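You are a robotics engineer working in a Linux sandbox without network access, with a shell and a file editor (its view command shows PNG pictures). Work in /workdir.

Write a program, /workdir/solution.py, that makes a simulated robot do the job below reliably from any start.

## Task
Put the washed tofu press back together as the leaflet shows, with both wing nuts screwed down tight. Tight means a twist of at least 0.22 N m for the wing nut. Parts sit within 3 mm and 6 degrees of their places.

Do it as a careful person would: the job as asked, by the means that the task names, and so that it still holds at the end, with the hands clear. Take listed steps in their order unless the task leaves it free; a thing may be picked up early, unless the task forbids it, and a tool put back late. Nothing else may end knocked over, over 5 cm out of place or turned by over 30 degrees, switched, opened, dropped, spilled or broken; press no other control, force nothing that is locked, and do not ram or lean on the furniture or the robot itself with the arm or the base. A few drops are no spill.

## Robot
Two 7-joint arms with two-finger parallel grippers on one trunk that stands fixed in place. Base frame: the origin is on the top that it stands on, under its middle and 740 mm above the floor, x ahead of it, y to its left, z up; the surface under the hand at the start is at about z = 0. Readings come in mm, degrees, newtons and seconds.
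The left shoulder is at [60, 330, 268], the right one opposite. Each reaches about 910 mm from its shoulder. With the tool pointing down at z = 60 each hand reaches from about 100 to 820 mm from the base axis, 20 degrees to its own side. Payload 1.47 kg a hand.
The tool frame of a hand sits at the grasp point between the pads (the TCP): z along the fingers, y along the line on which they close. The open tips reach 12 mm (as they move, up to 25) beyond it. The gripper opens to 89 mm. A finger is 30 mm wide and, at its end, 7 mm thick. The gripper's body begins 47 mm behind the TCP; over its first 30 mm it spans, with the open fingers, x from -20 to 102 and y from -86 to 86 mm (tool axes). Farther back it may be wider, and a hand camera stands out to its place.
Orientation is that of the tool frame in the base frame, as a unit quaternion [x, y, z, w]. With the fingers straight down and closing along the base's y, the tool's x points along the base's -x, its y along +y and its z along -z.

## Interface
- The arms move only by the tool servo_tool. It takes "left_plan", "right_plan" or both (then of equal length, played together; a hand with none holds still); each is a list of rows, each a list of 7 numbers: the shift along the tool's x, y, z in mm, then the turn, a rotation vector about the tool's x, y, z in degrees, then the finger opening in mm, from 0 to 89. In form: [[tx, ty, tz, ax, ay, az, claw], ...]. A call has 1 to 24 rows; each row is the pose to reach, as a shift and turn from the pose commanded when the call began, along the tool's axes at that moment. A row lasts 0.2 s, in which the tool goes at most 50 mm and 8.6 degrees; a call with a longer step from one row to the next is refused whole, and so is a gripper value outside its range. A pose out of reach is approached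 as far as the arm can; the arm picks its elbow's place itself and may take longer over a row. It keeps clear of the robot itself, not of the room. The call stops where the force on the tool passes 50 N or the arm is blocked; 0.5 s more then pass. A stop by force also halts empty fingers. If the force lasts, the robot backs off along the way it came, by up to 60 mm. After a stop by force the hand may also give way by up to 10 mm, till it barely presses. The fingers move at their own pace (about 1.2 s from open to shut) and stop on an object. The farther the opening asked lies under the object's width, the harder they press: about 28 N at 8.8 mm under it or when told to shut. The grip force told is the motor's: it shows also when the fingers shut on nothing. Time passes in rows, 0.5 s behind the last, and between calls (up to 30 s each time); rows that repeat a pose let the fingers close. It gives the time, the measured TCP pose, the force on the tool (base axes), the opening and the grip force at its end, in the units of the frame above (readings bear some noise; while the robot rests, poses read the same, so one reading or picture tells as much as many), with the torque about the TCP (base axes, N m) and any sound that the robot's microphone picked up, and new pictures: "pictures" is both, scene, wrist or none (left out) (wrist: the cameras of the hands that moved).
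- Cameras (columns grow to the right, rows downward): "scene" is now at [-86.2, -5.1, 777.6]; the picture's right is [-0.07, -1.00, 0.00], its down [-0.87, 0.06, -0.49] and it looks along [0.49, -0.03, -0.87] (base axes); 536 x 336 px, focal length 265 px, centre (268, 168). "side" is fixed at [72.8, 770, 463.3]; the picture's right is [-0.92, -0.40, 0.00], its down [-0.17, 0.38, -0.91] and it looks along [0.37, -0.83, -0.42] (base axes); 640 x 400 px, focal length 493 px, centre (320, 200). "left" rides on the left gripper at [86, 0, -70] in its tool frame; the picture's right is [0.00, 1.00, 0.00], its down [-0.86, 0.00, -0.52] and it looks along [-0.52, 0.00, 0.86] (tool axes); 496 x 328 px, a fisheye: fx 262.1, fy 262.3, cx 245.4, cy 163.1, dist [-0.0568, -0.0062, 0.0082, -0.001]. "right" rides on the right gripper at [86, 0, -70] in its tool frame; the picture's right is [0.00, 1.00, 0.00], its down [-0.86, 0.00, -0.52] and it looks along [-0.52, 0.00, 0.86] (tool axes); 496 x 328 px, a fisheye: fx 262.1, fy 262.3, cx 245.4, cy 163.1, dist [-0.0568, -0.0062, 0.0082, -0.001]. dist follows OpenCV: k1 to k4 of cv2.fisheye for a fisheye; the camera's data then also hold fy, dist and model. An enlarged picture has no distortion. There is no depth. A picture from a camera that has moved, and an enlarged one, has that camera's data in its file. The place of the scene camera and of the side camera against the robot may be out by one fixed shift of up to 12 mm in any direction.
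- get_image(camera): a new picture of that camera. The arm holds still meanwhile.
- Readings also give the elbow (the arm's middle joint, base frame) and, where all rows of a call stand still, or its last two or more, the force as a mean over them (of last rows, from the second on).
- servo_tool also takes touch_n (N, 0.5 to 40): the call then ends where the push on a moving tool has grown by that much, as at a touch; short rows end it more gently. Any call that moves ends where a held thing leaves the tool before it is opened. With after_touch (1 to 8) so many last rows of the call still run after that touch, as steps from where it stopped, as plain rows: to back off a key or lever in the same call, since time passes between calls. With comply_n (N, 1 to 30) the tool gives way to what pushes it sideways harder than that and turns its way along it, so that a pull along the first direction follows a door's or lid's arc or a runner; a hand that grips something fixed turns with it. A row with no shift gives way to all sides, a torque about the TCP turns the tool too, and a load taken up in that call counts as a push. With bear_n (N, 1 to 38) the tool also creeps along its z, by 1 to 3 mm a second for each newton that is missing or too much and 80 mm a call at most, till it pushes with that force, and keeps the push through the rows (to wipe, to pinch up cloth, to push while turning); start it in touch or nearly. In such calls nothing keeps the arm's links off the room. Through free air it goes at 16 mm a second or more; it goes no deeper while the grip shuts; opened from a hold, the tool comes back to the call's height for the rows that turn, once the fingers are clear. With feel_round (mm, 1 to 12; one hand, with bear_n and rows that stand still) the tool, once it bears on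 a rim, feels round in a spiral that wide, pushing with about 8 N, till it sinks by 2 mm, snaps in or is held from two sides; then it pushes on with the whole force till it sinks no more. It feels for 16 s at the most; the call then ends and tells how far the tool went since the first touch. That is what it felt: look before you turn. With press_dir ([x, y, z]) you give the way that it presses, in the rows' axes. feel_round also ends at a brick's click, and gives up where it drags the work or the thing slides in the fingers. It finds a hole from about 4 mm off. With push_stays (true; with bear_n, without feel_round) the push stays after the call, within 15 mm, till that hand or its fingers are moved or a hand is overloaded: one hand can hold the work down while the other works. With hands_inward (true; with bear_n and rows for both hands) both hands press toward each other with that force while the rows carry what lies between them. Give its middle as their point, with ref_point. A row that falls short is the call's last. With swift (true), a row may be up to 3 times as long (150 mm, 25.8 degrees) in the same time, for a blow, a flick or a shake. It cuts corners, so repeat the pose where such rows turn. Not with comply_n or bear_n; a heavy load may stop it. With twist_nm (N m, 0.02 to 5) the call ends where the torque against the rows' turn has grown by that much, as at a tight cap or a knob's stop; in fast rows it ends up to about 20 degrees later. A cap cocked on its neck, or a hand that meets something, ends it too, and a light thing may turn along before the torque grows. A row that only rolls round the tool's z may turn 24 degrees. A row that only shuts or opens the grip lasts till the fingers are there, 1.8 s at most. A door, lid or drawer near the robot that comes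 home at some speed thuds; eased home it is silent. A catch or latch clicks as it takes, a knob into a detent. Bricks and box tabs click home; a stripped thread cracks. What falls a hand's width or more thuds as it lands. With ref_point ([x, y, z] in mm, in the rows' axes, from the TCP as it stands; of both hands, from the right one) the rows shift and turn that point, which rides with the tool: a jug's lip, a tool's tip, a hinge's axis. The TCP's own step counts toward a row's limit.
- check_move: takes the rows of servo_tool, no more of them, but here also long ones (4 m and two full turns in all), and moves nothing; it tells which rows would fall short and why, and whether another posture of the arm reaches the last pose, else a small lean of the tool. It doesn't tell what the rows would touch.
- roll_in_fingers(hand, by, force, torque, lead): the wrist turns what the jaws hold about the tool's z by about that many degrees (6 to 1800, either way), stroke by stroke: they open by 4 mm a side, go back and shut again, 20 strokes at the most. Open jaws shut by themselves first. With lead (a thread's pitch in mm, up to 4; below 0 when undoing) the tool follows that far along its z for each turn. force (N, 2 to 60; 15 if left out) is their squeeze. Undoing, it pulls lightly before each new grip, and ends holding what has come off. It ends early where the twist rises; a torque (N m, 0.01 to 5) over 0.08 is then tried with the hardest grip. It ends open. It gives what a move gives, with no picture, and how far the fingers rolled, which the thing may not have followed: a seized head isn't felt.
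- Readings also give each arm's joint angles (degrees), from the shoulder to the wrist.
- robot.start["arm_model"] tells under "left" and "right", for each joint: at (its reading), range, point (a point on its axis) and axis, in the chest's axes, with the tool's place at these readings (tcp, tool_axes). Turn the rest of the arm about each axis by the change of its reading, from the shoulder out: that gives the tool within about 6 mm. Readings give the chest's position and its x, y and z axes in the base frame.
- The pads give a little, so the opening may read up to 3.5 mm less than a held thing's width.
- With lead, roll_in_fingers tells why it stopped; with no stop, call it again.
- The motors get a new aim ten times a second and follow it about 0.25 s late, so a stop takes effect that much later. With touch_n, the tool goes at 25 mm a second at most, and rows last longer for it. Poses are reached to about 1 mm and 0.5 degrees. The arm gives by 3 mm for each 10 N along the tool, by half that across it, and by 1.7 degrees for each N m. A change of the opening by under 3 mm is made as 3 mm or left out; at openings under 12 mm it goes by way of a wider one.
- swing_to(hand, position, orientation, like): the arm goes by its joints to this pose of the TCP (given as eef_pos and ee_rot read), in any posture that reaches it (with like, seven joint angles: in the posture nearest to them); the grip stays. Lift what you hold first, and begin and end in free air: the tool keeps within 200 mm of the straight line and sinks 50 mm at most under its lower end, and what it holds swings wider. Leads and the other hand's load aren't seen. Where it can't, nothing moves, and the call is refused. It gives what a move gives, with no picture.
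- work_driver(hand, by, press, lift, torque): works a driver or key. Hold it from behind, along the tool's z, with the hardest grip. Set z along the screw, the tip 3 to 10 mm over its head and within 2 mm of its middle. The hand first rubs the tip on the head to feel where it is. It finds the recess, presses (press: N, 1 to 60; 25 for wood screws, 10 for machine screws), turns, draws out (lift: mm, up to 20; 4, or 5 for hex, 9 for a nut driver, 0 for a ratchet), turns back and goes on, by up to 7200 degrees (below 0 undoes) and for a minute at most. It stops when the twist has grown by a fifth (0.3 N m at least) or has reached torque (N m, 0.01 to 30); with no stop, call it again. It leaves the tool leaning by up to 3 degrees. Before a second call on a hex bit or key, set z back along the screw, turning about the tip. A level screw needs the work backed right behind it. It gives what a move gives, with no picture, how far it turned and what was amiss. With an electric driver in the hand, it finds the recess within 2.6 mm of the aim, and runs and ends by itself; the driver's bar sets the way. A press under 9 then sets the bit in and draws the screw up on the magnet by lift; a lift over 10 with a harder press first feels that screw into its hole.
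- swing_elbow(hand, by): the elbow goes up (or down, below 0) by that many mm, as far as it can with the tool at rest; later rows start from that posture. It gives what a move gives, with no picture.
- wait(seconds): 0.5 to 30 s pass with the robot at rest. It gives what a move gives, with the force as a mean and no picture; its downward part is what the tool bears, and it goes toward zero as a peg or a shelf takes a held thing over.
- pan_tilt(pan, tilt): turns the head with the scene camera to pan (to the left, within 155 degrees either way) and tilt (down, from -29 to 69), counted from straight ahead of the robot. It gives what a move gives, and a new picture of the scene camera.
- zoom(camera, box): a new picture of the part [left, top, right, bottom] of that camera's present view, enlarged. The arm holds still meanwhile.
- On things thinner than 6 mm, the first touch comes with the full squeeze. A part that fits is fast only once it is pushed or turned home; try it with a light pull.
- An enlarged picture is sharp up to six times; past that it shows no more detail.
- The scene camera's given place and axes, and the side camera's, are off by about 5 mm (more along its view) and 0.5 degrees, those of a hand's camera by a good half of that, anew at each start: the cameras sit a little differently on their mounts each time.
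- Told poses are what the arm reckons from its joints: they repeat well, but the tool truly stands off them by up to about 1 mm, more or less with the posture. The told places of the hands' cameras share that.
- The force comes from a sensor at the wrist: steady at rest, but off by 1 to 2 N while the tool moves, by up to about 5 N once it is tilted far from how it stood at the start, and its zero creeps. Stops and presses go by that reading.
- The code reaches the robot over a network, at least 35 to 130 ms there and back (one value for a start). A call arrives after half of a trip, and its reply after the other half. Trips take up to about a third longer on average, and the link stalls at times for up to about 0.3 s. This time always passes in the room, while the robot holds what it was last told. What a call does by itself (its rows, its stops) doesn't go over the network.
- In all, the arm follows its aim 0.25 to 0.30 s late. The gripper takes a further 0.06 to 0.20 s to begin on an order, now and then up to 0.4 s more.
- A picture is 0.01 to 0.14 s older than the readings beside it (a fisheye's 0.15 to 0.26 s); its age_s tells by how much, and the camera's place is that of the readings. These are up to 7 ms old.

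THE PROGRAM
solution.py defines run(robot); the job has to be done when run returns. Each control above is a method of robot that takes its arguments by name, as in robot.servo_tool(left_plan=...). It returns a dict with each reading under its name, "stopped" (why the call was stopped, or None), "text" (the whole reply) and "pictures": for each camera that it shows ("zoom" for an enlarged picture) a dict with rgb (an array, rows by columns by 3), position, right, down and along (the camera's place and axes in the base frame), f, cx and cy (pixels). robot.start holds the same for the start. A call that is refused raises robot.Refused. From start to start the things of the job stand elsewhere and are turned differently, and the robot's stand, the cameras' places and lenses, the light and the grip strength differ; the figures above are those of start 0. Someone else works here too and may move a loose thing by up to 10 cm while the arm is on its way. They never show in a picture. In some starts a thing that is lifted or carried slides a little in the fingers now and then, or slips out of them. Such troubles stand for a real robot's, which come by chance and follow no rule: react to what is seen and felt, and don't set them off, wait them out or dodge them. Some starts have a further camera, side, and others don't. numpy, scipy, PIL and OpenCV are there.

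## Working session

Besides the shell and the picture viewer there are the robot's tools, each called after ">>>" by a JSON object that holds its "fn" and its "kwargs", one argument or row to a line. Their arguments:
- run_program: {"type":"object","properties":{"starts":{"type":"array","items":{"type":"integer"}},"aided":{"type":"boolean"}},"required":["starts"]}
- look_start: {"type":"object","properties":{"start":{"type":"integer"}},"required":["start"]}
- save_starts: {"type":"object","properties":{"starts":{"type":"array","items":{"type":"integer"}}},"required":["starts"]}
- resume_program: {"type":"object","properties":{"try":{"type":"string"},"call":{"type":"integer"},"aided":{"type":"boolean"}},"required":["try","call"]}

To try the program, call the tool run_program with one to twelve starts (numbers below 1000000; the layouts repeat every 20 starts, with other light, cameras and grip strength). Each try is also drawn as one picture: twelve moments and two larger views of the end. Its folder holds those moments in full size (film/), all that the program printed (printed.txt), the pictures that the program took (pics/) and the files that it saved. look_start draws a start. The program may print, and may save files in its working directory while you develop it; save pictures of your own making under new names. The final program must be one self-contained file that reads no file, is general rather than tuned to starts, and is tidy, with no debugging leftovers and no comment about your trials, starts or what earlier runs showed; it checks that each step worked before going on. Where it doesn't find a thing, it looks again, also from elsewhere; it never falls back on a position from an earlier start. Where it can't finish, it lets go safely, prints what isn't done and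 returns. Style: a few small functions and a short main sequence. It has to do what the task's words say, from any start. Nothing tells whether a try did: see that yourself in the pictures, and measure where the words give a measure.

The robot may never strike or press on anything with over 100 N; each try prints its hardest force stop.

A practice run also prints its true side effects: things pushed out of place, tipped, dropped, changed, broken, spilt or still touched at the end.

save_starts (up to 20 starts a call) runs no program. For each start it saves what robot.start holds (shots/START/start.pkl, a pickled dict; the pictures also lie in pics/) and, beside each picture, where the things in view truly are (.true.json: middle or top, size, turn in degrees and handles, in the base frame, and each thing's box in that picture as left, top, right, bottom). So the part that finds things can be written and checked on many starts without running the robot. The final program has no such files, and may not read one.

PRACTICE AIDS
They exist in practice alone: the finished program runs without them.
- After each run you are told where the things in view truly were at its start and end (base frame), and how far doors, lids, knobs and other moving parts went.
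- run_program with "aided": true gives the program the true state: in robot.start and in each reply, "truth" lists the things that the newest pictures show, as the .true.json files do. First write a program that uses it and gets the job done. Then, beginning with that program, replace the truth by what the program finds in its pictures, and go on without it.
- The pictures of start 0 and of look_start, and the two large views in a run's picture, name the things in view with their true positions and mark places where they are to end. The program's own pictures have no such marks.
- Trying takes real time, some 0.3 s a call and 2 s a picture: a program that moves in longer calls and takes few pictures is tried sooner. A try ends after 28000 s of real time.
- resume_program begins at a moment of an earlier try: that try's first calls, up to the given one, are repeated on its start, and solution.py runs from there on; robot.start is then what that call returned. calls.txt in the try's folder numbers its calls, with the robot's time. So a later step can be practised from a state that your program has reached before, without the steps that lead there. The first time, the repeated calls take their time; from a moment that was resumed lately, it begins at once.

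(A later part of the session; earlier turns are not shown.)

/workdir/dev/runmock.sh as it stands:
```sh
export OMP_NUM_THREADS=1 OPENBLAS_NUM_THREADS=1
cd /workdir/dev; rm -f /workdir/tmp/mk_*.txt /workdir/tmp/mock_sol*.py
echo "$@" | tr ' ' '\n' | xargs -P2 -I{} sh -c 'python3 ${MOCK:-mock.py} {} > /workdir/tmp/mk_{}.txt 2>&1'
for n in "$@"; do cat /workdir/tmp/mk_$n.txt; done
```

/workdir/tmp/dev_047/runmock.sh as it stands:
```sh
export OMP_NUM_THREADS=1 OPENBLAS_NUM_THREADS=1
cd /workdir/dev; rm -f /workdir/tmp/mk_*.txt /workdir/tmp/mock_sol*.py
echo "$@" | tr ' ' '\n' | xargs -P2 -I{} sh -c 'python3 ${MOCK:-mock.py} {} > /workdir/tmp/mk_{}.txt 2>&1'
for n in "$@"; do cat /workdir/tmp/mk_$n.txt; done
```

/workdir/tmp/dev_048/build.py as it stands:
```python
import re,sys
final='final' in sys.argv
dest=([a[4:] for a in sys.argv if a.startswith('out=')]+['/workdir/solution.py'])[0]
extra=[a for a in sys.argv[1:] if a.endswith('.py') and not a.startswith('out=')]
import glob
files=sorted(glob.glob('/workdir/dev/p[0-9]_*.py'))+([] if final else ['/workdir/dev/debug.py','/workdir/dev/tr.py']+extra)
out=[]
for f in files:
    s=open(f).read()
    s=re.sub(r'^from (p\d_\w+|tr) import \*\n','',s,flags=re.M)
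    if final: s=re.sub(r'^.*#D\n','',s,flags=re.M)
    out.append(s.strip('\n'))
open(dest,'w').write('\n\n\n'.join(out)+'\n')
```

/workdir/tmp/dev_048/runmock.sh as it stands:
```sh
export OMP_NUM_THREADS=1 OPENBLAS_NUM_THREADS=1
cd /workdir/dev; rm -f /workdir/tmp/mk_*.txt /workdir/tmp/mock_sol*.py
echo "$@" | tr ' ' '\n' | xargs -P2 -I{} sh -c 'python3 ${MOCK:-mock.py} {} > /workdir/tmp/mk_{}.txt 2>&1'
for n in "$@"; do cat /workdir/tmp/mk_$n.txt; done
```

```bash
cd /workdir; cat dev/mock.py; diff tmp/final_047.py solution.py
```

```text
"""Kinematic stand-in for the robot, perception replaced by the truth: tests the planning only."""
import pickle,sys,json,time,types,subprocess,os,traceback
subprocess.run(['python3','/workdir/dev/build.py','out=/workdir/tmp/mock_sol%d.py'%os.getpid()+''])
os.makedirs('/workdir/tmp/mock',exist_ok=True); os.chdir('/workdir/tmp/mock')
exec(open('/workdir/tmp/mock_sol%d.py'%os.getpid()).read())
VERB='v' in sys.argv
_print=print
def print(*a,**k):
    if not str(a[0]).startswith(('That didn','The press is','While')): _print(*a,**k)
LOG=[]
def note(*a):
    LOG.append(' '.join(map(_fmt,a)))
    if VERB: print(LOG[-1][:200])
def save(*a): pass
class Mock:
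    class Refused(Exception): pass
    def __init__(s,n):
        s.start=pickle.load(open('/workdir/shots/%d/start.pkl'%n,'rb'))
        s.r={k:v for k,v in s.start.items()}
        s.calls=0; s.chains={}; s.pose={}; s.cell=None; s.worst=99
    def setup(s,cell):
        s.cell=cell
        for a in cell.arms:
            s.chains[a.name]=a.chain; s.set(a.name,a.pose,a.angles)
    def set(s,h,pose,angles):
        s.pose[h]=pose; s.r[h+'_eef_pos']=pose[:3,3].tolist(); s.r[h+'_ee_rot']=Rotation.from_matrix(pose[:3,:3]).as_quat().tolist(); s.r[h+'_joint angles']=list(angles)
    def reply(s,stopped=None):
        s.calls+=1; return dict(s.r,stopped=stopped,text='')
    def track(s,h,rows):
        q=np.array(s.r[h+'_joint angles']); out=[]
        for row in rows:
            g=s.pose[h]@twist(row[:6]); a,ok=s.chains[h].solve(g[None],q[None])
            if not ok[0]: return out,False
            q=a[0]; out.append((g,q,row[6]))
        return out,True
    def servo_tool(s,left_plan=None,right_plan=None,**o):
        h='left' if left_plan else 'right'; rows=left_plan or right_plan
        assert 1<=len(rows)<=24
        d=np.diff(np.vstack([np.zeros(7),rows]),axis=0)
        assert (norm(d[:,:3],axis=1)<=50).all() and ((norm(d[:,3:6],axis=1)<=8.6)|(norm(d[:,3:5],axis=1)<1e-6)&(abs(d[:,5])<=24)).all(),d
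        assert all(0<=r[6]<=89 for r in rows)
        arm=[a for a in s.cell.arms if a.name==h][0]
        out,ok=s.track(h,rows[::max(1,len(rows)//3)][:-1]+rows[-1:]) if len(rows)>1 else s.track(h,rows)
        if out: s.set(h,*out[-1][:2]); s.r[h+'_finger_gap']=max(out[-1][2],arm.width if arm.held else 0)
        if not ok: note('MOCK short',h,np.array(s.r[h+'_joint angles']),[f.name for f in traceback.extract_stack()[-6:-2]])
        return s.reply(None)
    def check_move(s,left_plan=None,right_plan=None):
        h='left' if left_plan else 'right'; rows=left_plan or right_plan
        return dict(text='ok' if s.track(h,rows[::3]+rows[-1:])[1] else 'fall short')
    def swing_to(s,hand,position,orientation,like):
        g=shift(*position); g[:3,:3]=Rotation.from_quat(orientation).as_matrix(); s.set(hand,g,like); return s.reply()
    def wait(s,seconds): return s.reply()
def look(self,points,settle=True):
    if self.held: self.held.pose=self.load_pose
    return types.SimpleNamespace(tool=self.pose)
Arm.look=look
TRUE={}
def survey(cell):
    cell.robot.setup(cell)
    T=from_truth(json.load(open('/workdir/shots/%d/pics/000_scene.true.json'%N))['things'])
    for f in ('left','right','side'):
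        p='/workdir/shots/%d/pics/000_%s.true.json'%(N,f)
        if os.path.exists(p):
            T+=[t for t in from_truth(json.load(open(p))['things']) if all(gap_between(t.pose,u.pose)[0]>1 for u in T)]
    for t in T:
        next(u for u in cell.things if u.kind is t.kind and u.pose is None).pose=t.pose
    miss=[u.kind.name for u in cell.things if u.pose is None]
    if miss: note('MISSING',miss)
    for u in cell.things:
        if u.pose is None and u.kind is NUT: u.pose=upright(250,-170,9,30)@turn('x',90)@shift(z=-11)
    for arm in cell.arms: cell.park(arm)
    for arm in cell.arms:
        n=sum(face(cell,arm,cell.base.pose[:3,3],310,sl) for sl in (((-110, 0), (-90, 10), (-130, 20)), ((0, 20), (30, 30), (-30, 30)),((110, 0), (90, 10), (130, 20)), ((0, -15), (40, -15), (-40, -15), (0, 0))))
        if n<4: note('CAL',arm.name,n)
    for spot in np.array(LOOKOUTS[1::-1]):
        if face_anyhow(cell,np.array([*spot,0.]),440) is None: note('NOLOOK',spot)
    if HOOK: HOOK(cell)
HOOK=None
def refind(cell,arm,thing): pass
def seek(cell,thing): thing.pose=thing.sought_at[-1]
def measure_hold(cell,arm,view): arm.held.pose=arm.load_pose
def measure_base(cell,arm,view): return True
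def sits(cell,arm,thing,seat):
    arm.fingers(OPEN); arm.go(raised(arm.aim,45)); return True
def grip(arm,thing,grasp):
    arm.held,arm.hold,arm.width=thing,inv(arm.pose)@thing.pose,grasp.width; arm.fingers(grasp.width-grasp.slack-10); return True
def measure_nut(cell,arm,nut): nut.seat=inv(cell.base.pose)@nut.pose
_rel=release_nut
def release_nut(cell,arm,nut,degrees):
    _rel(cell,arm,nut,degrees); nut.pose=raised(nut.pose,max(-3.5,BAR_TOP-nut.pose[2,3]))
def tighten(cell,nut,torque):
    arm=nut.turned_by; fork(cell,arm,nut,sweep(cell,arm,nut.pose)[1]); release_nut(cell,arm,nut,5)
_lay=lay_down
def lay_down(cell,arm,target):
    t=arm.held; _lay(cell,arm,target); t.pose=target
    note('laid',t.kind.name,target[:3,3],tilt_of(target))
if __name__=='__main__':
  for N in [int(a) for a in sys.argv[1:] if a.isdigit()]:
    t0=time.process_time(); LOG.clear(); m=Mock(N); run(m)
    plans=[l.split() for l in LOG if l.startswith('plan')]
    pl=[re.match(r'plan (.*) (left|right) ([\d.]+)',l).groups() for l in LOG if l.startswith('plan')]
    print(N,'cpu %d calls %d'%(time.process_time()-t0,m.calls),' '.join('%s:%s%d'%(n[:2]+n[-1],h[0],float(c)) for n,h,c in pl[1::2]),flush=True)
    for l in list(dict.fromkeys(LOG)):
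        if l.split()[0] in ('TROUBLE','MOCK','CAL','NOLOOK','MISSING','refused','nudge'): print('    ',l[:150])
537a538
> TABLE, TABLE_RIM = ((20, -600), (620, 600)), ((-40, -620), (720, 620))
635,636c636,637
< def metal_spots(view, others, heights):
<     """Points at these heights where something small is much bluer than its surroundings."""
---
> def metal_spots(view, others, heights, low, high):
>     """Points at these heights, between the two corners, where something small is much bluer than its surroundings."""
641c642
<     order, eye = np.argsort(-metal[rows, columns])[:8], view.pose[:3, 3]
---
>     order, eye = np.argsort(-metal[rows, columns]), view.pose[:3, 3]
643c644,645
<     return [np.r_[eye[:2] + slope * (eye[2] - z - 9), z] for slope in slopes for z in heights]
---
>     spots = [np.r_[eye[:2] + slope * (eye[2] - z - 9), z] for slope in slopes for z in heights]
>     return [spot for spot in spots if (spot[:2] > low).all() and (spot[:2] < high).all()][:10 * len(heights)]
676c678
<     low, high = np.array(area, float)
---
>     low, high = np.clip(np.array(area, float), *TABLE_RIM)
682c684
<         spots = [spot for spot in metal_spots(above, others, heights) if (spot[:2] > low).all() and (spot[:2] < high).all()]
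---
>         spots = metal_spots(above, others, heights, low, high)
859c861,865
<         if self.held and (self.gap < self.opening + 4 or "left the tool" in str(self.reply["stopped"])):
---
>         """A thing that has only turned in the fingers is still held: they go on pressing on it."""
>         if not self.held or self.gap >= self.opening + 4 and "left the tool" not in str(self.reply["stopped"]):
>             return
>         felt = self.robot.wait(seconds=1)
>         if felt[f"{self.name}_finger_gap"] < self.opening + 1 or felt[f"{self.name}_finger_force"] < 8:
957c963,964
< TRAVEL_HEIGHTS, HOVER, BERTH = (105.0, 170.0, 230.0, 300.0), 65.0, 230.0
---
> TRAVEL_HEIGHTS, HOVER, BERTH, SAG = (105.0, 170.0, 230.0, 300.0), 65.0, 230.0, 50.0
> PATIENCE = 8000.0
1122c1129,1130
<         other, points = self.other(arm), self.carried(arm)
---
>         """Whether hand and arm meet nothing on the way by the joints, even if the tool sags between its ends."""
>         other, points, things = self.other(arm), self.carried(arm), self.around()
1125a1134
>         sags = np.minimum(SAG, 2 * np.abs(path[:, None] - [start, end])[..., :6].max(2).min(1))
1129,1131c1138,1140
<                 and clearance(links, self.around(), 60) > 52 and clearance(links, robot, 40) > 30
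<                 and all(spot[:, 2].min() > TRAVEL_HEIGHTS[0] - 20 and clearance(spot, self.around()) > 20
<                         and clearance(spot, robot) > margin for spot in spots))
---
>                 and clearance(links, things, 60) > 52 and clearance(links, robot, 40) > 30
>                 and all(spot[:, 2].min() > TRAVEL_HEIGHTS[0] - 20 and clearance(spot - (0, 0, sag), things) > 20
>                         and clearance(spot, robot) > margin for spot, sag in zip(spots, sags)))
1201a1211,1212
>         if arm.reply["t"] > PATIENCE:
>             raise TimeoutError("the job takes too long")
1318d1328
< TABLE = ((20, -600), (620, 600))
1397c1407
< def trace(cell, thing, view):
---
> def trace(cell, thing, view, last):
1399,1400c1409
<     last, others = thing.sought_at[-1], cell.occluders(thing)
<     lowest = apply(last, thing.kind.corners)[:, 2].min()
---
>     others, lowest = cell.occluders(thing), apply(last, thing.kind.corners)[:, 2].min()
1408,1410c1417,1419
<     last = [pose[:2, 3] for pose in thing.sought_at[-1:]]
<     spots = sorted(np.array(LOOKOUTS), key=lambda spot: sum(norm(spot - place) for place in last))
<     looks = [(place, swivel) for place in last for swivel in (0, 100, -100)]
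---
>     last = thing.sought_at[-1:]
>     spots = sorted(np.array(LOOKOUTS), key=lambda spot: sum(norm(spot - pose[:2, 3]) for pose in last))
>     looks = [(pose[:2, 3], swivel) for pose in last for swivel in (0, 100, -100)]
1416c1425
<                 trace(cell, thing, view)
---
>                 trace(cell, thing, view, *last)
1419c1428
<         if thing.pose is not None:
---
>         if thing.pose is not None and confirmed(cell, thing):
1421c1430
<     del thing.sought_at[:-1]
---
>     thing.sought_at = last
1424a1434,1442
> def confirmed(cell, thing):
>     """What shows beyond the table's sides may pass for a part, so a sighting near them takes a second, closer look."""
>     doubtful = thing.kind in PARTS and abs(thing.middle[1]) > TABLE[1][1] - 100
>     arm = face_anyhow(cell, thing.middle, 280) if doubtful else None
>     if arm is not None:
>         refind(cell, arm, thing)
>     return thing.pose is not None
> 
> 
1910d1927
<     arm.fingers(OPEN)
1911a1929
>     arm.fingers(OPEN)
2154a2173,2179
> def change_hands(cell, nut):
>     """Leaves the nut to the other arm, if that can turn it."""
>     other = cell.other(nut.turned_by)
>     if sweep(cell, other, nut.pose)[0] < np.inf:
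>         nut.turned_by = other
> 
> 
2167a2193
>     change_hands(cell, nut)
2170a2197,2211
> def wrench(arm, degrees, torque):
>     """Turns the gripped nut in small steps; tells whether it took the torque twice in a row, or far more once."""
>     yaw, idle, taken = yaw_of(arm.pose), arm.reading("wrist_torque")[2], [0.0]
>     arm.fingers(2 * HUB_RADIUS - 10)
>     for _ in range(120):
>         turned = turned_since(arm, yaw)
>         step = 4 if turned < 14 else 3 if turned > 35 and taken[-1] < max(0.12, torque - 0.1) else 1
>         if turned >= degrees or sum(np.array(taken) > 0.2) == 45 or not arm.play([[0, 0, 0, 0, 0, step, arm.opening]] * 3):
>             break
>         taken.append(arm.reading("wrist_torque")[2] - idle)
>         if min(taken[-2:]) >= torque or taken[-1] > torque + 0.12:
>             return True
>     return False
> 
> 
2172c2213
<     """Grips the nut hard and turns it in small steps until it takes the torque twice in a row, or far more once."""
---
>     """Grips the nut hard and turns it, stroke by stroke, until it takes the torque down on the bar."""
2177,2184c2218
<         idle, taken, tight = arm.reading("wrist_torque")[2], [0.0], False
<         arm.fingers(2 * HUB_RADIUS - 10)
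<         while not tight and turned_since(arm, yaw) < degrees and sum(np.array(taken) > 0.2) < 45:
<             turned = turned_since(arm, yaw)
<             step = 4 if turned < 14 else 3 if turned > 35 and taken[-1] < max(0.12, torque - 0.1) else 1
<             arm.play([[0, 0, 0, 0, 0, step, arm.opening]] * 3)
<             taken.append(arm.reading("wrist_torque")[2] - idle)
<             tight = min(taken[-2:]) >= torque or taken[-1] > torque + 0.12
---
>         tight = wrench(arm, degrees, torque)
2187a2222
>     change_hands(cell, nut)
```

```bash
cd /workdir; sed -n 720,1320p solution.py
```

```text
def pointing_down(x, y, z, yaw, lean=0.0):
    """A tool pose with the camera on the side of the yaw."""
    return upright(x, y, z, yaw) @ turn("x", 180) @ turn("y", lean)


class Chain:
    """An arm's kinematics, for many postures at once."""

    def __init__(self, model, chest):
        self.rest, self.limits = np.array(model["at"]), np.array(model["range"]) + (2, -2)
        self.points, self.axes = apply(chest, model["point"]), unit(np.array(model["axis"])) @ chest[:3, :3].T
        self.tool = shift(*model["tcp"])
        self.tool[:3, :3] = Rotation.from_matrix(np.array(model["tool_axes"]).T).as_matrix()
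        self.tool = chest @ self.tool

    def forward(self, angles):
        """The tool's poses, and each joint's place and axis."""
        frames, points, axes = np.tile(np.eye(4), (len(angles), 1, 1)), [], []
        for point, axis, angle in zip(self.points, self.axes, np.radians(angles - self.rest).T):
            points.append(frames[:, :3, :3] @ point + frames[:, :3, 3])
            axes.append(frames[:, :3, :3] @ axis)
            step = np.tile(np.eye(4), (len(angles), 1, 1))
            step[:, :3, :3] = Rotation.from_rotvec(angle[:, None] * axis).as_matrix()
            step[:, :3, 3] = point - step[:, :3, :3] @ point
            frames = frames @ step
        return frames @ self.tool, np.stack(points, 1), np.stack(axes, 1)

    def links(self, angles):
        """Points along the forearm and the wrist."""
        tools, points, axes = self.forward(angles)
        elbow, wrist = points[:, 3], points[:, 5]
        forearm = axes[:, 4] * ((elbow - wrist) * axes[:, 4]).sum(1, keepdims=True)
        neck = tools[:, :3, 3] - 240 * tools[:, :3, 2]
        return np.stack([wrist + part * forearm for part in np.linspace(0, 1, 8)] + [elbow, points[:, 6], neck], 1)

    def housing(self, points, axes):
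        """Where the upper arm starts, to one side of the shoulder."""
        return points[..., 1, :] + 90 * axes[..., 1, :] * np.sign(self.axes[0, 2])

    def clears_itself(self, angles, carried):
        """Whether the points that the tool carries stay off the shoulder and the upper arm."""
        tools, points, axes = self.forward(angles)
        spots = carried @ tools[:, :3, :3].transpose(0, 2, 1) + tools[:, None, :3, 3]
        housing, clear = self.housing(points, axes), np.ones(len(angles), bool)
        for end in (points[:, 1], points[:, 2]):
            span, offsets = (end - housing)[:, None], spots - housing[:, None]
            along = np.clip((offsets * span).sum(2, keepdims=True) / (span ** 2).sum(2, keepdims=True), 0, 1)
            clear &= norm(offsets - along * span, axis=2).min(1) > 66
        return clear

    def bulk(self, angles):
        """The room that the upper arm and the forearm take in one posture, with the margin that the robot keeps."""
        _, (points,), (axes,) = self.forward(angles[None])
        housing = self.housing(points, axes)
        ball = 80 * unit(np.delete(box_corners(*[(-1, 0, 1)] * 3), 13, 0))
        bulk = Shape()
        for ends in ([points[1], housing], [housing, points[2]], [points[3], points[5]], [points[5], points[6]]):
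            bulk.solid(np.vstack([end + ball for end in ends]))
        return bulk

    def solve(self, goals, seeds):
        """Joint angles for each goal, keeping the elbow's swivel near its seed, and whether they reach it."""
        angles = seeds.copy()
        for count in range(45):
            tools, points, axes = self.forward(angles)
            turns = Rotation.from_matrix(goals[:, :3, :3] @ tools[:, :3, :3].transpose(0, 2, 1)).as_rotvec()
            error = np.c_[goals[:, :3, 3] - tools[:, :3, 3], 200 * turns]
            rates = np.concatenate([np.cross(axes, tools[:, None, :3, 3] - points), 200 * axes], 2)
            pinned = (angles <= self.limits[:, 0]) | (angles >= self.limits[:, 1])
            pinned[:, 6] = False
            rates[pinned] *= 0.3
            swivel = np.zeros_like(angles)
            swivel[:, 2] = np.radians(seeds - angles)[:, 2] * 0.2 * (count < 30)
            error_left = error - np.einsum("nj,njk->nk", swivel, rates)
            push = np.linalg.solve(rates.transpose(0, 2, 1) @ rates + 100 * np.eye(6), error_left[..., None])
            step = np.degrees((rates @ push)[..., 0] + swivel)
            angles += step * np.minimum(1, 20 / np.maximum(np.abs(step).max(1, keepdims=True), 1e-9))
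            angles[:, :6] = np.clip(angles[:, :6], *self.limits[:6].T)
        angles[:, 6] = (angles[:, 6] + 180) % 360 - 180
        return angles, (norm(error, axis=1) < 1) & (np.abs(angles[:, 6]) < self.limits[6, 1])

    def postures(self, goals):
        """Postures with the elbow swung to either side for each goal, with how awkward they are, or infinity."""
        swivels = np.array([0.0, 45, -45, 80, -80])
        away = goals[:, :3, 3] - 250 * goals[:, :3, 2] - self.points[0]
        seeds = np.tile([0.0, 10, 0, 130, 0, 70, 0], (len(goals), len(swivels), 1))
        seeds[..., 0] = np.degrees(np.arctan2(away[:, 1:2], away[:, :1])) * np.sign(self.axes[0, 2]) - swivels
        seeds[..., 2] = swivels
        angles, reached = self.solve(np.repeat(goals, len(swivels), 0), seeds.reshape(-1, 7))
        slack = np.minimum(angles - self.limits[:, 0], self.limits[:, 1] - angles)
        awkward = (np.exp(-slack / (6, 6, 6, 4, 6, 6, 12)).sum(1) * 4 + (angles[:, 2] / 50) ** 2 + (angles[:, 4] / 70) ** 2
                   + 6 * np.exp(-np.abs(angles[:, 5]) / 12) + 8 * np.exp((10 - angles[:, 3]) / 30)
                   + np.exp((angles[:, 3] - 165) / 7))
        reached &= (angles[:, 5] > 8) & (np.abs(angles[:, 4]) < 110) & (angles[:, 1] + angles[:, 3] < 240)
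        return angles.reshape(len(goals), -1, 7), np.where(reached, awkward, np.inf).reshape(len(goals), -1)


class Arm:
    """One arm with its gripper and its camera."""

    def __init__(self, robot, name):
        self.robot, self.name, self.reply = robot, name, robot.start
        chest = shift(*robot.start["chest position"])
        chest[:3, :3] = np.array(robot.start["chest axes"]).T
        self.chain = Chain(robot.start["arm_model"][name], chest)
        self.shoulder = self.chain.points[0]
        self.side, self.feet = np.sign(self.shoulder[1]), self.shoulder[:2] * [(0, 0), (1, 1), (1, -1)]
        self.rest_pose = pointing_down(self.shoulder[0] - 60, self.shoulder[1] + 400 * self.side, 240, 60 * self.side)
        self.lens = robot.start["pictures"][name]
        self.aim, self.opening = self.pose, OPEN
        self.correction, self.bias, self.blockers = np.eye(4), np.eye(4), []
        self.held, self.hold, self.width = None, None, None
        self.refused = []

    def reading(self, name):
        return np.array(self.reply[f"{self.name}_{name}"])

    @property
    def pose(self):
        pose = shift(*self.reading("eef_pos"))
        pose[:3, :3] = Rotation.from_quat(self.reading("ee_rot")).as_matrix()
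        return pose

    @property
    def angles(self):
        return self.reading("joint angles")

    @property
    def gap(self):
        return float(self.reading("finger_gap"))

    @property
    def load_pose(self):
        return self.pose @ self.bias @ self.hold

    def shun(self, pose):
        """Notes a pose of the tool that didn't work, so that others are preferred."""
        self.refused.append(pose)

    def check_hold(self):
        """A thing that has only turned in the fingers is still held: they go on pressing on it."""
        if not self.held or self.gap >= self.opening + 4 and "left the tool" not in str(self.reply["stopped"]):
            return
        felt = self.robot.wait(seconds=1)
        if felt[f"{self.name}_finger_gap"] < self.opening + 1 or felt[f"{self.name}_finger_force"] < 8:
            thing, self.held = self.held, None
            thing.pose = self.load_pose
            thing.lose()
            raise Trouble(f"the {thing.kind.name} slipped out")

    def rows_to(self, goal, step, degrees):
        six = untwist(inv(self.aim) @ goal)
        count = int(max(1, np.ceil(norm(six[:3]) / step), np.ceil(norm(six[3:]) / degrees)))
        return [[*(six * (row + 1) / count), self.opening] for row in range(min(count, 24))], count <= 24

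    def play(self, rows, **options):
        """Runs the rows; tells whether they ran to their end."""
        try:
            self.reply = self.robot.servo_tool(**{f"{self.name}_plan": np.array(rows, float).tolist()}, **options)
        except self.robot.Refused as refusal:
            raise Trouble(f"a move was refused: {refusal}") from None
        self.aim = self.aim @ twist(rows[-1][:6])
        distance, angle = gap_between(self.aim, self.pose)
        arrived = not self.reply["stopped"] and distance < 4 and angle < 3
        if not arrived or "bear_n" in options or "comply_n" in options:
            self.aim = self.pose
        return arrived

    def line(self, goal, step=30.0, degrees=8.0, **options):
        """Moves straight to the goal; tells whether it got there."""
        while True:
            rows, last = self.rows_to(goal, step, degrees)
            arrived = self.play(rows, **options)
            if last or not arrived:
                return arrived

    def reaches(self, goal):
        rows = np.array(self.rows_to(goal, 15, 8)[0]).tolist()
        return "fall short" not in self.robot.check_move(**{f"{self.name}_plan": rows})["text"]

    def go(self, goal, step=30.0):
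        arrived = self.line(goal, step) or not self.reply["stopped"] and self.line(goal, step)
        self.check_hold()
        if not arrived:
            raise Trouble(f"the {self.name} hand was held up: {self.reply['stopped'] or 'out of reach'}")

    def rise(self, height, step=10.0, **options):
        """Moves up, and also away from the robot's body where that is too near; tells whether it got there."""
        goal, offsets = raised(self.aim, height), self.aim[:2, 3] - self.feet
        away = shift(*25 * unit(offsets[norm(offsets, axis=1).argmin()]))
        return self.line(goal, step, **options) or not self.reply["stopped"] and self.line(away @ goal, step, **options)

    def fingers(self, opening):
        self.opening = float(np.clip(opening, 0, OPEN))
        self.play([[0, 0, 0, 0, 0, 0, self.opening]])

    def swing(self, goal, angles):
        """Goes by the joints; where the robot refuses, the way is taken in halves."""
        try:
            self.reply = self.robot.swing_to(hand=self.name, position=goal[:3, 3].tolist(), like=angles.tolist(),
                                             orientation=Rotation.from_matrix(goal[:3, :3]).as_quat().tolist())
        except self.robot.Refused as refusal:
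            if np.abs(angles - self.angles)[:6].max() < 25:
                raise NoWay(f"the {self.name} arm finds no way: {refusal}") from None
            middle = (self.angles + angles) / 2
            self.swing(self.chain.forward(middle[None])[0][0], middle)
            self.swing(goal, angles)
        self.aim = self.pose
        self.check_hold()
        if self.reply["stopped"]:
            raise Trouble(f"the {self.name} arm was held up: {self.reply['stopped']}")

    def box_round(self, points):
        """The part of the fisheye picture whose enlargement shows the points."""
        local = apply(inv(self.pose @ MOUNT @ self.correction), points)
        flat = np.clip(local[:, :2] / np.maximum(local[:, 2:], 20), -0.85, 0.85)
        half = np.ptp(flat, axis=0).max() / 2 + 0.06
        square = (flat.min(0) + flat.max(0)) / 2 + half * np.array([(-1, -1), (1, -1), (1, 1), (-1, 1)])
        angles = np.arctan(norm(square, axis=1, keepdims=True))
        pixels = unit(square) * angles * (1 + self.lens["dist"][0] * angles ** 2) * self.lens["f"]
        columns, rows = np.sort(pixels + (self.lens["cx"], self.lens["cy"]), axis=0).T
        height, width = self.lens["rgb"].shape[:2]
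        left, top = np.clip([columns[1], rows[1]], 0, [width - 40, height - 40])
        right, bottom = np.clip([columns[2], rows[2]], [left + 40, top + 40], [width, height])
        return [float(value) for value in (left, top, right, bottom)]

    def look(self, points, settle=True):
        if settle:
            self.reply = self.robot.wait(seconds=0.5)
            self.check_hold()
        picture = self.robot.zoom(camera=self.name, box=self.box_round(points))["pictures"]["zoom"]
        view = View(picture, self.correction)
        view.tool = view.told @ inv(MOUNT)
        view.blockers = [(hand_shape(round(self.gap), False), view.tool)] + self.blockers
        self.bias = inv(self.pose) @ view.tool
        if self.held:
            self.held.pose = self.load_pose
        return view


# ---------------------------------------------------------------- the table with all that is on it; ways and grasps

TRAVEL_HEIGHTS, HOVER, BERTH, SAG = (105.0, 170.0, 230.0, 300.0), 65.0, 230.0, 50.0
PATIENCE = 8000.0
Grasp = collections.namedtuple("Grasp", "tool width cost play slack", defaults=[14, 0])
Plan = collections.namedtuple("Plan", "cost arm grasp angles target sequel", defaults=[None])


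class Thing:
    """A thing's pose is None while it is not known; its seat is its pose on the base, once it is there."""

    def __init__(self, kind, pose=None):
        self.kind, self.pose, self.seat = kind, pose, None
        self.step, self.aimed_at, self.turned_by = None, None, None
        self.sought_at, self.stuck_at, self.shifts = [], [], 0

    @property
    def middle(self):
        return apply(self.pose, self.kind.middle)

    @property
    def outline(self):
        return apply(self.pose, self.kind.corners)

    def lose(self):
        self.sought_at.append(self.pose)
        self.pose = self.seat = self.step = None


def clearance(points, obstacles, limit=25.0):
    """The least distance of the points from the table and the obstacles, up to the limit."""
    columns = np.ascontiguousarray(points.T)
    low, high = columns.min(1), columns.max(1)
    least = min(limit, low[2])
    for shape, pose in obstacles:
        axes, middle = pose[:3, :3], apply(pose, shape.middle)
        if (np.abs(middle - (low + high) / 2) < np.abs(axes) @ shape.extent + (high - low) / 2 + least).all():
            local = axes.T @ (columns - middle[:, None])
            near = local[:, (np.abs(local) < shape.extent[:, None] + least).all(0)]
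            if near.size:
                least = min(least, shape.distance(near.T + shape.middle).min())
    return least


def robot_body(feet, margin):
    """The trunk and the columns that carry the shoulders; with a margin, the room that the robot keeps round them."""
    body = Shape()
    trunk, column = ((0, 70, 56), (70, 300, 36)), ((0, 14, 65), (14, 190, 48), (190, 340, 66))
    for foot, levels in zip(feet, (trunk, column, column)):
        for low, high, radius in levels:
            body.solid(np.vstack([circle((*foot, z), radius + margin * (high > 14), 12) for z in (low, high)]))
    for foot in feet[1:] if margin else ():
        body.solid(np.vstack([circle((*foot, z), radius, 24) for z, radius in ((14, 62), (36, 73), (78, 73), (105, 60))]))
< truncated lines 295-341 >
...refusals(self):
        for arm in self.arms:
            arm.refused.clear()

    def other(self, arm):
        return self.arms[arm is self.arms[0]]

    def around(self, *left_out):
        """Shape and pose of each thing on the table."""
        left_out += tuple(arm.held for arm in self.arms)
        return [(thing.kind, thing.pose) for thing in self.things if thing not in left_out and thing.pose is not None]

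    def obstacles(self, *left_out):
        return self.around(*left_out) + self.frame

    def occluders(self, *things):
        """All that may hide the things, with what the hands hold."""
        return [(other.kind, other.pose) for other in self.things if other not in things and other.pose is not None]

    def on_board(self, points):
        """Whether the points all lie over one board."""
        inside = points * (1, 1, 0) + (0, 0, BOARD_TOP / 2)
        return any(shape.distance(apply(inv(pose), inside)).max() < 0 for shape, pose in self.around() if shape in BOARDS)

    def over(self, tool, height):
        """The pose from which the hand comes down: straight above, but beside a foot back along the fingers."""
        beside = norm(tool[:2, 3] - self.feet, axis=1).min() < 140
        return tool @ shift(z=height / tool[2, 2]) if beside else raised(tool, height)

    def postures(self, arm, poses, lift=0.0):
        """For each pose the arm's best posture and its cost, which is infinite where there is none.

        The arm must also be able to rise from there by the lift.
        """
        poses = np.array(poses)
        angles, costs = arm.chain.postures(poses)
        costs += np.abs(angles - arm.angles).mean(2) / 100
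        for refused in arm.refused:
            apart = inv(refused) @ poses
            costs[(norm(apart[:, :3, 3], axis=1) < 30) & (apart.trace(axis1=1, axis2=2) > 3.8)] += 10
        left = np.nonzero(costs < np.inf)
        if len(left[0]):
            costs[left] += self.tightness(arm, angles[left])
            if lift:
                higher, reached = arm.chain.solve(raised(poses[left[0]], lift), angles[left])
                costs[left] += np.where(reached, self.tightness(arm, higher), np.inf)
        best = np.arange(len(costs)), costs.argmin(1)
        return angles[best], costs[best]

    def tightness(self, arm, angles):
        """The cost of the arm's nearness to tall things and to the robot, for each posture."""
        points = arm.chain.links(angles).reshape(-1, 3)
        room = points[:, 2].copy()
        for shape, pose in self.obstacles() + self.parked[self.other(arm)]:
            if apply(pose, shape.corners)[:, 2].max() > 100:
                room = np.minimum(room, shape.distance(apply(inv(pose), points)))
        corners, tools = hand_shape(OPEN).corners[::2], arm.chain.forward(angles)[0]
        hands = corners @ tools[:, :3, :3].transpose(0, 2, 1) + tools[:, None, :3, 3]
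        apart = self.parked[self.other(arm)][0][0].distance(hands.reshape(-1, 3)) if self.parked[self.other(arm)] else room
        room = np.minimum(room.reshape(len(angles), -1).min(1) - 52, apart.reshape(len(angles), -1).min(1))
        clear = (room > 0) & arm.chain.clears_itself(angles, corners)
        return np.where(clear, 2 * np.exp(-np.abs(room) / 15), np.inf)

    def carried(self, arm):
        """Points on the hand and on what it holds, in the tool's frame."""
        points = hand_shape(round(arm.gap)).skin
        return points if arm.held is None else np.vstack([points, apply(arm.hold, arm.held.kind.skin)])

    def swing_is_free(self, arm, start, end):
        """Whether hand and arm meet nothing on the way by the joints, even if the tool sags between its ends."""
        other, points, things = self.other(arm), self.carried(arm), self.around()
        robot = self.frame + [(other.chain.bulk(other.angles), np.eye(4)), (hand_shape(OPEN), other.pose)]
        path = np.linspace(start, end, int(np.abs(end - start).max() / 4) + 2)
        spots = [apply(pose, points) for pose in arm.chain.forward(path)[0]]
        sags = np.minimum(SAG, 2 * np.abs(path[:, None] - [start, end])[..., :6].max(2).min(1))
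        links = arm.chain.links(path).reshape(-1, 3)
        margin = min(5, clearance(spots[0], robot) - 4, clearance(spots[-1], robot) - 4)
        return (arm.chain.clears_itself(path, points[::3]).all()
                and clearance(links, things, 60) > 52 and clearance(links, robot, 40) > 30
                and all(spot[:, 2].min() > TRAVEL_HEIGHTS[0] - 20 and clearance(spot - (0, 0, sag), things) > 20
                        and clearance(spot, robot) > margin for spot, sag in zip(spots, sags)))

    def stations(self, arm, pose, angles):
        """Places over the pose, if possible well in front of the robot, from or to which the arm may swing.

        Each comes with its cost and the arm's posture.
        """
        points, things = apply(pose, self.carried(arm)), self.around()
        lifts = np.unique(np.maximum(np.array(TRAVEL_HEIGHTS) - points[:, 2].min(), 0))
        x, y = (self.feet - pose[:2, 3]).T
        out = max([0, *(x + np.sqrt(np.abs(BERTH ** 2 - y ** 2)))[np.abs(y) < BERTH]])
        least, parts = min(10, clearance(points, things) - 1), np.linspace(0.1, 1, 10)
        moves = np.array([(0, 0, lift) for lift in lifts] + [
            (out, 0, lift) for lift in lifts
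            if out and all(clearance(points + (part * out, 0, part * lift), things) > least for part in parts)])
        poses = np.array([shift(*move) @ pose for move in moves])
        postures, reached = arm.chain.solve(poses, np.tile(angles, (len(poses), 1)))
        costs = moves[:, 2] + 3 * (out - moves[:, 0])
        return list(zip(costs[reached], poses[reached], postures[reached]))

    def routes(self, arm, goal, angles):
        """A pose above the hand, one above the goal and the postures from one to the other: the direct ways first."""
        ways = list(itertools.product(self.stations(arm, arm.aim, arm.angles), self.stations(arm, goal, angles)))
        ways.sort(key=lambda way: way[0][0] + way[1][0])
        yield from ((start, end, [before, after]) for (_, start, before), (_, end, after) in ways)
        halts = []
        for pose, seed in ((arm.aim, arm.angles), (goal, angles)):
            poses = np.array([pointing_down(360, y, z, yaw_of(pose)) for z in (220, 330)
                              for y in (arm.shoulder[1], np.clip(pose[1, 3], -400, 400), arm.shoulder[1] / 3)])
            postures, reached = arm.chain.solve(poses, np.tile(seed, (len(poses), 1)))
            halts.append(list(postures[reached]))
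        for between in [[halt] for halt in halts[0] + halts[1]] + list(itertools.product(*halts)):
            yield from ((start, end, [before, *between, after]) for (_, start, before), (_, end, after) in ways)

    def hop(self, arm, goal, angles):
        """Rises, swings over to the goal in the given posture, and stays above it; tells whether there was a way.

        The arm picks its own posture as it rises, so the swing is checked again from there.
        """
        free = functools.cache(lambda before, after: self.swing_is_free(arm, np.array(before), np.array(after)))
        rises = functools.cache(lambda move: norm(move) < 3 or arm.reaches(shift(*move) @ arm.aim))
        for start, end, postures in self.routes(arm, goal, angles):
            move, stops = tuple((start - arm.aim)[:3, 3]), [tuple(posture) for posture in postures]
            if all(map(free, stops, stops[1:])) and rises(move):
                if norm(move) >= 3:
                    arm.go(start, 40)
                    if not self.swing_is_free(arm, arm.angles, postures[1]):
                        return self.hop(arm, goal, angles)
                for halt in postures[1:-1]:
                    arm.swing(arm.chain.forward(halt[None])[0][0], halt)
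                arm.swing(end, postures[-1])
                return True
        return False

    def unwind(self, arm):
        """Gets the arm out of a corner: high up, and then into an easy posture in front of its shoulder."""
        front = pointing_down(380, arm.shoulder[1], 340, 0)
        for x, z in ((0, 220), (300, 220), (300, 340)):
            if gap_between(arm.aim, front)[0] > 10 and (x == 0 or arm.aim[2, 3] > OVER_STUDS + 30):
                arm.line(shift(max(0, x - arm.aim[0, 3]), 0, max(0, z - arm.aim[2, 3])) @ arm.aim, touch_n=10)
        if gap_between(arm.aim, front)[0] > 10 and arm.aim[2, 3] > 260:
            arm.swing(front, self.postures(arm, [front])[0][0])

    def approach(self, arm, goal, angles):
        if not self.hop(arm, goal, angles):
            self.unwind(arm)
            if not self.hop(arm, goal, angles):
                raise NoWay(f"the {arm.name} arm has no free way")

    def travel(self, arm, goal, angles=None, descent=0.0):
        """Brings the tool to the goal over the top of everything, in a posture that suits the descent from there."""
        if arm.reply["t"] > PATIENCE:
            raise TimeoutError("the job takes too long")
        if angles is None:
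            (angles,), (cost,) = self.postures(arm, [raised(goal, -descent)], descent)
            if cost == np.inf:
                raise NoWay(f"the {arm.name} arm doesn't reach")
        distance, angle = gap_between(arm.aim, goal)
        if distance > 25 or angle > 20 or np.abs(angles - arm.angles).max() > 60:
            if self.other(arm).held is None:
                self.park(self.other(arm))
            self.approach(arm, goal, angles)
        if not arm.reaches(goal):
            raise NoWay(f"the {arm.name} arm can't get down there")
        arm.go(goal, 40)

    def park(self, arm):
        if gap_between(arm.aim, arm.rest_pose)[0] > 100:
            self.approach(arm, arm.rest_pose, self.rests[arm])


@functools.lru_cache(None)
def grasps_of(kind):
    """Ways to pinch the part from an edge of a pair of its faces, with how much each is disliked."""
    grasps = []
    for frame, width, half_x, half_z, dislike in kind.pinches:
        for quarter in range(4):
            along, across = (half_x, half_z) if quarter % 2 == 0 else (half_z, half_x)
            edge = frame @ turn("y", 90 * quarter) @ shift(z=-across)
            depths = [depth for depth in (26, 21, 17, 14, 10.5, 7) if depth < 2 * across]
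            offsets = [offset for offset in range(-54, 55, 6) if abs(offset) <= max(0, along - 8)]
            for offset, depth, lean, spin in itertools.product(offsets, depths, range(-45, 46, 15), (0, 180)):
                tool = edge @ shift(offset, 0, depth) @ turn("y", lean) @ turn("z", spin) @ shift(z=-finger_reach(width))
                cost = (offset / 20) ** 2 + abs(lean) / 30 + 5 * (1 - depth / depths[0]) + 3 * (quarter % 2)
                grasps.append(Grasp(tool, width, cost + dislike))
    return grasps


@functools.lru_cache(None)
def swept_hand(width, play):
    """The hand as it closes on that width from that much wider."""
    opening, hand = min(OPEN, round(width + play)), Shape()
    hand.include(hand_shape(opening), shift(z=finger_reach(width) - finger_reach(opening)))
    return hand


def crowding(hand, tool, obstacles):
    """The cost of the hand's nearness to the obstacles; the finger tips may come close to what lies under them."""
    if clearance(apply(raised(tool, 1.2), hand.skin), obstacles, 3) < 2.4:
        return np.inf
    studs = min((hand.distance(apply(inv(tool) @ pose, STUD_AXES)).min() - 4 for shape, pose in obstacles if shape is BASE),
                default=np.inf)
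    return np.inf if studs < 2 else 10 / max(min(studs, clearance(apply(raised(tool, 10), hand.skin), obstacles, 12)), 1)


def slant(tools):
    return np.degrees(np.arccos(np.clip(-tools[..., 2, 2], -1, 1)))


def plans_for(cell, thing, start, targets, grasps, steepest=50, breadth=3.5):
    """Ways to take the thing from the start and bring it to one of the targets, the best first."""
    targets, tools = np.reshape(targets, (-1, 4, 4)), np.array([grasp.tool for grasp in grasps])
    first, last = slant(start @ tools), slant(targets[:, None] @ tools)
    costs = ((first / 45) ** 2 + (last / 45) ** 2 + [grasp.cost for grasp in grasps]
             + norm((targets - start)[:, None, :2, 3], axis=2) / 300)
    obstacles, plans = cell.obstacles(thing), []

    @functools.cache
    def taking(index):
        hand = swept_hand(grasps[index].width, grasps[index].play)
        cost = crowding(hand, start @ tools[index], obstacles)
        return cost if cost < np.inf and thing.kind.distance(apply(tools[index], hand.skin)).min() > 3 else np.inf

    pairs = sorted(zip(*np.nonzero((first < 50) & (last < steepest))), key=lambda pair: costs[pair])
    options = ((costs[pair] + taking(pair[1]), costs[pair], grasps[pair[1]], targets[pair[0]])
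               for pair in pairs if taking(pair[1]) < np.inf)
    for _ in range(16):
        batch = list(itertools.islice(options, 120))
        if not batch or plans and batch[0][1] + 7 > plans[0].cost + breadth:
            break
        free = [(cost + crowding(swept_hand(grasp.width, 8), target @ grasp.tool, obstacles), grasp, target)
                for cost, _, grasp, target in batch]
        free = [option for option in free if option[0] < np.inf]
        for arm in cell.arms if free else ():
            angles, there = cell.postures(arm, [start @ grasp.tool for _, grasp, _ in free], HOVER)
            both = there + cell.postures(arm, [target @ grasp.tool for _, grasp, target in free], 110)[1]
            plans += [Plan(cost + both[k], arm, grasp, angles[k], target)
                      for k, (cost, grasp, target) in enumerate(free) if cost + both[k] < 45]
        plans.sort(key=lambda plan: plan.cost)
    return plans


def free_places(cell, thing, attitude):
    """Poses in that attitude on open, level ground, at a few spots on either side of the table."""
    attitude = thing.kind.grounded(attitude)
    halves = np.abs(apply(attitude, thing.kind.corners)[:, :2]).max(0) + 22
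    ground = box_corners(*[np.linspace(-half, half, int(half / 2.5)) for half in halves], [0])
    obstacles, places = cell.obstacles(thing), []

    def level(pose):
        points = apply(raised(pose, 5), ground)
        return clearance(points, obstacles) > 4.5 and (pose[2, 3] == 0 or cell.on_board(points))

    for side in SIDES:
        spots, chosen = box_corners(range(160, 520, 30), range(side * 90, side * 500, side * 30), [0]), []
        for spot in sorted(spots, key=lambda spot: norm(spot - (380, side * 280, 0))):
            if len(chosen) < 4 and all(norm(spot - other) > 70 for other in chosen):
                poses = list(filter(level, (upright(*spot[:2], z, yaw) for z in (BOARD_TOP, 0) for yaw in range(0, 360, 30))))
                places += [pose @ attitude for pose in (poses[len(chosen) % 2::2] if len(poses) > 6 else poses)]
                chosen += [spot] if poses else []
    return places
```

```bash
cd /workdir; time bash dev/runmock.sh 0 9 2>&1 | tail -30
```

```text
Not done: 'types.SimpleNamespace' object has no attribute 'visible_edges'. The wing nuts are not tight. Not in place: long wall, long wall, short wall, short wall, lid, cross bar, wing nut, wing nut.
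0 cpu 45 calls 83 slr:r16 slr:l6 lol:l4
Not done: 'types.SimpleNamespace' object has no attribute 'visible_edges'. The wing nuts are not tight. Not in place: long wall, long wall, short wall, short wall, lid, cross bar, wing nut, wing nut.
9 cpu 8 calls 64 slr:l17 lol:l4
real	0m46.523s
user	0m54.982s
sys	0m0.268s
```

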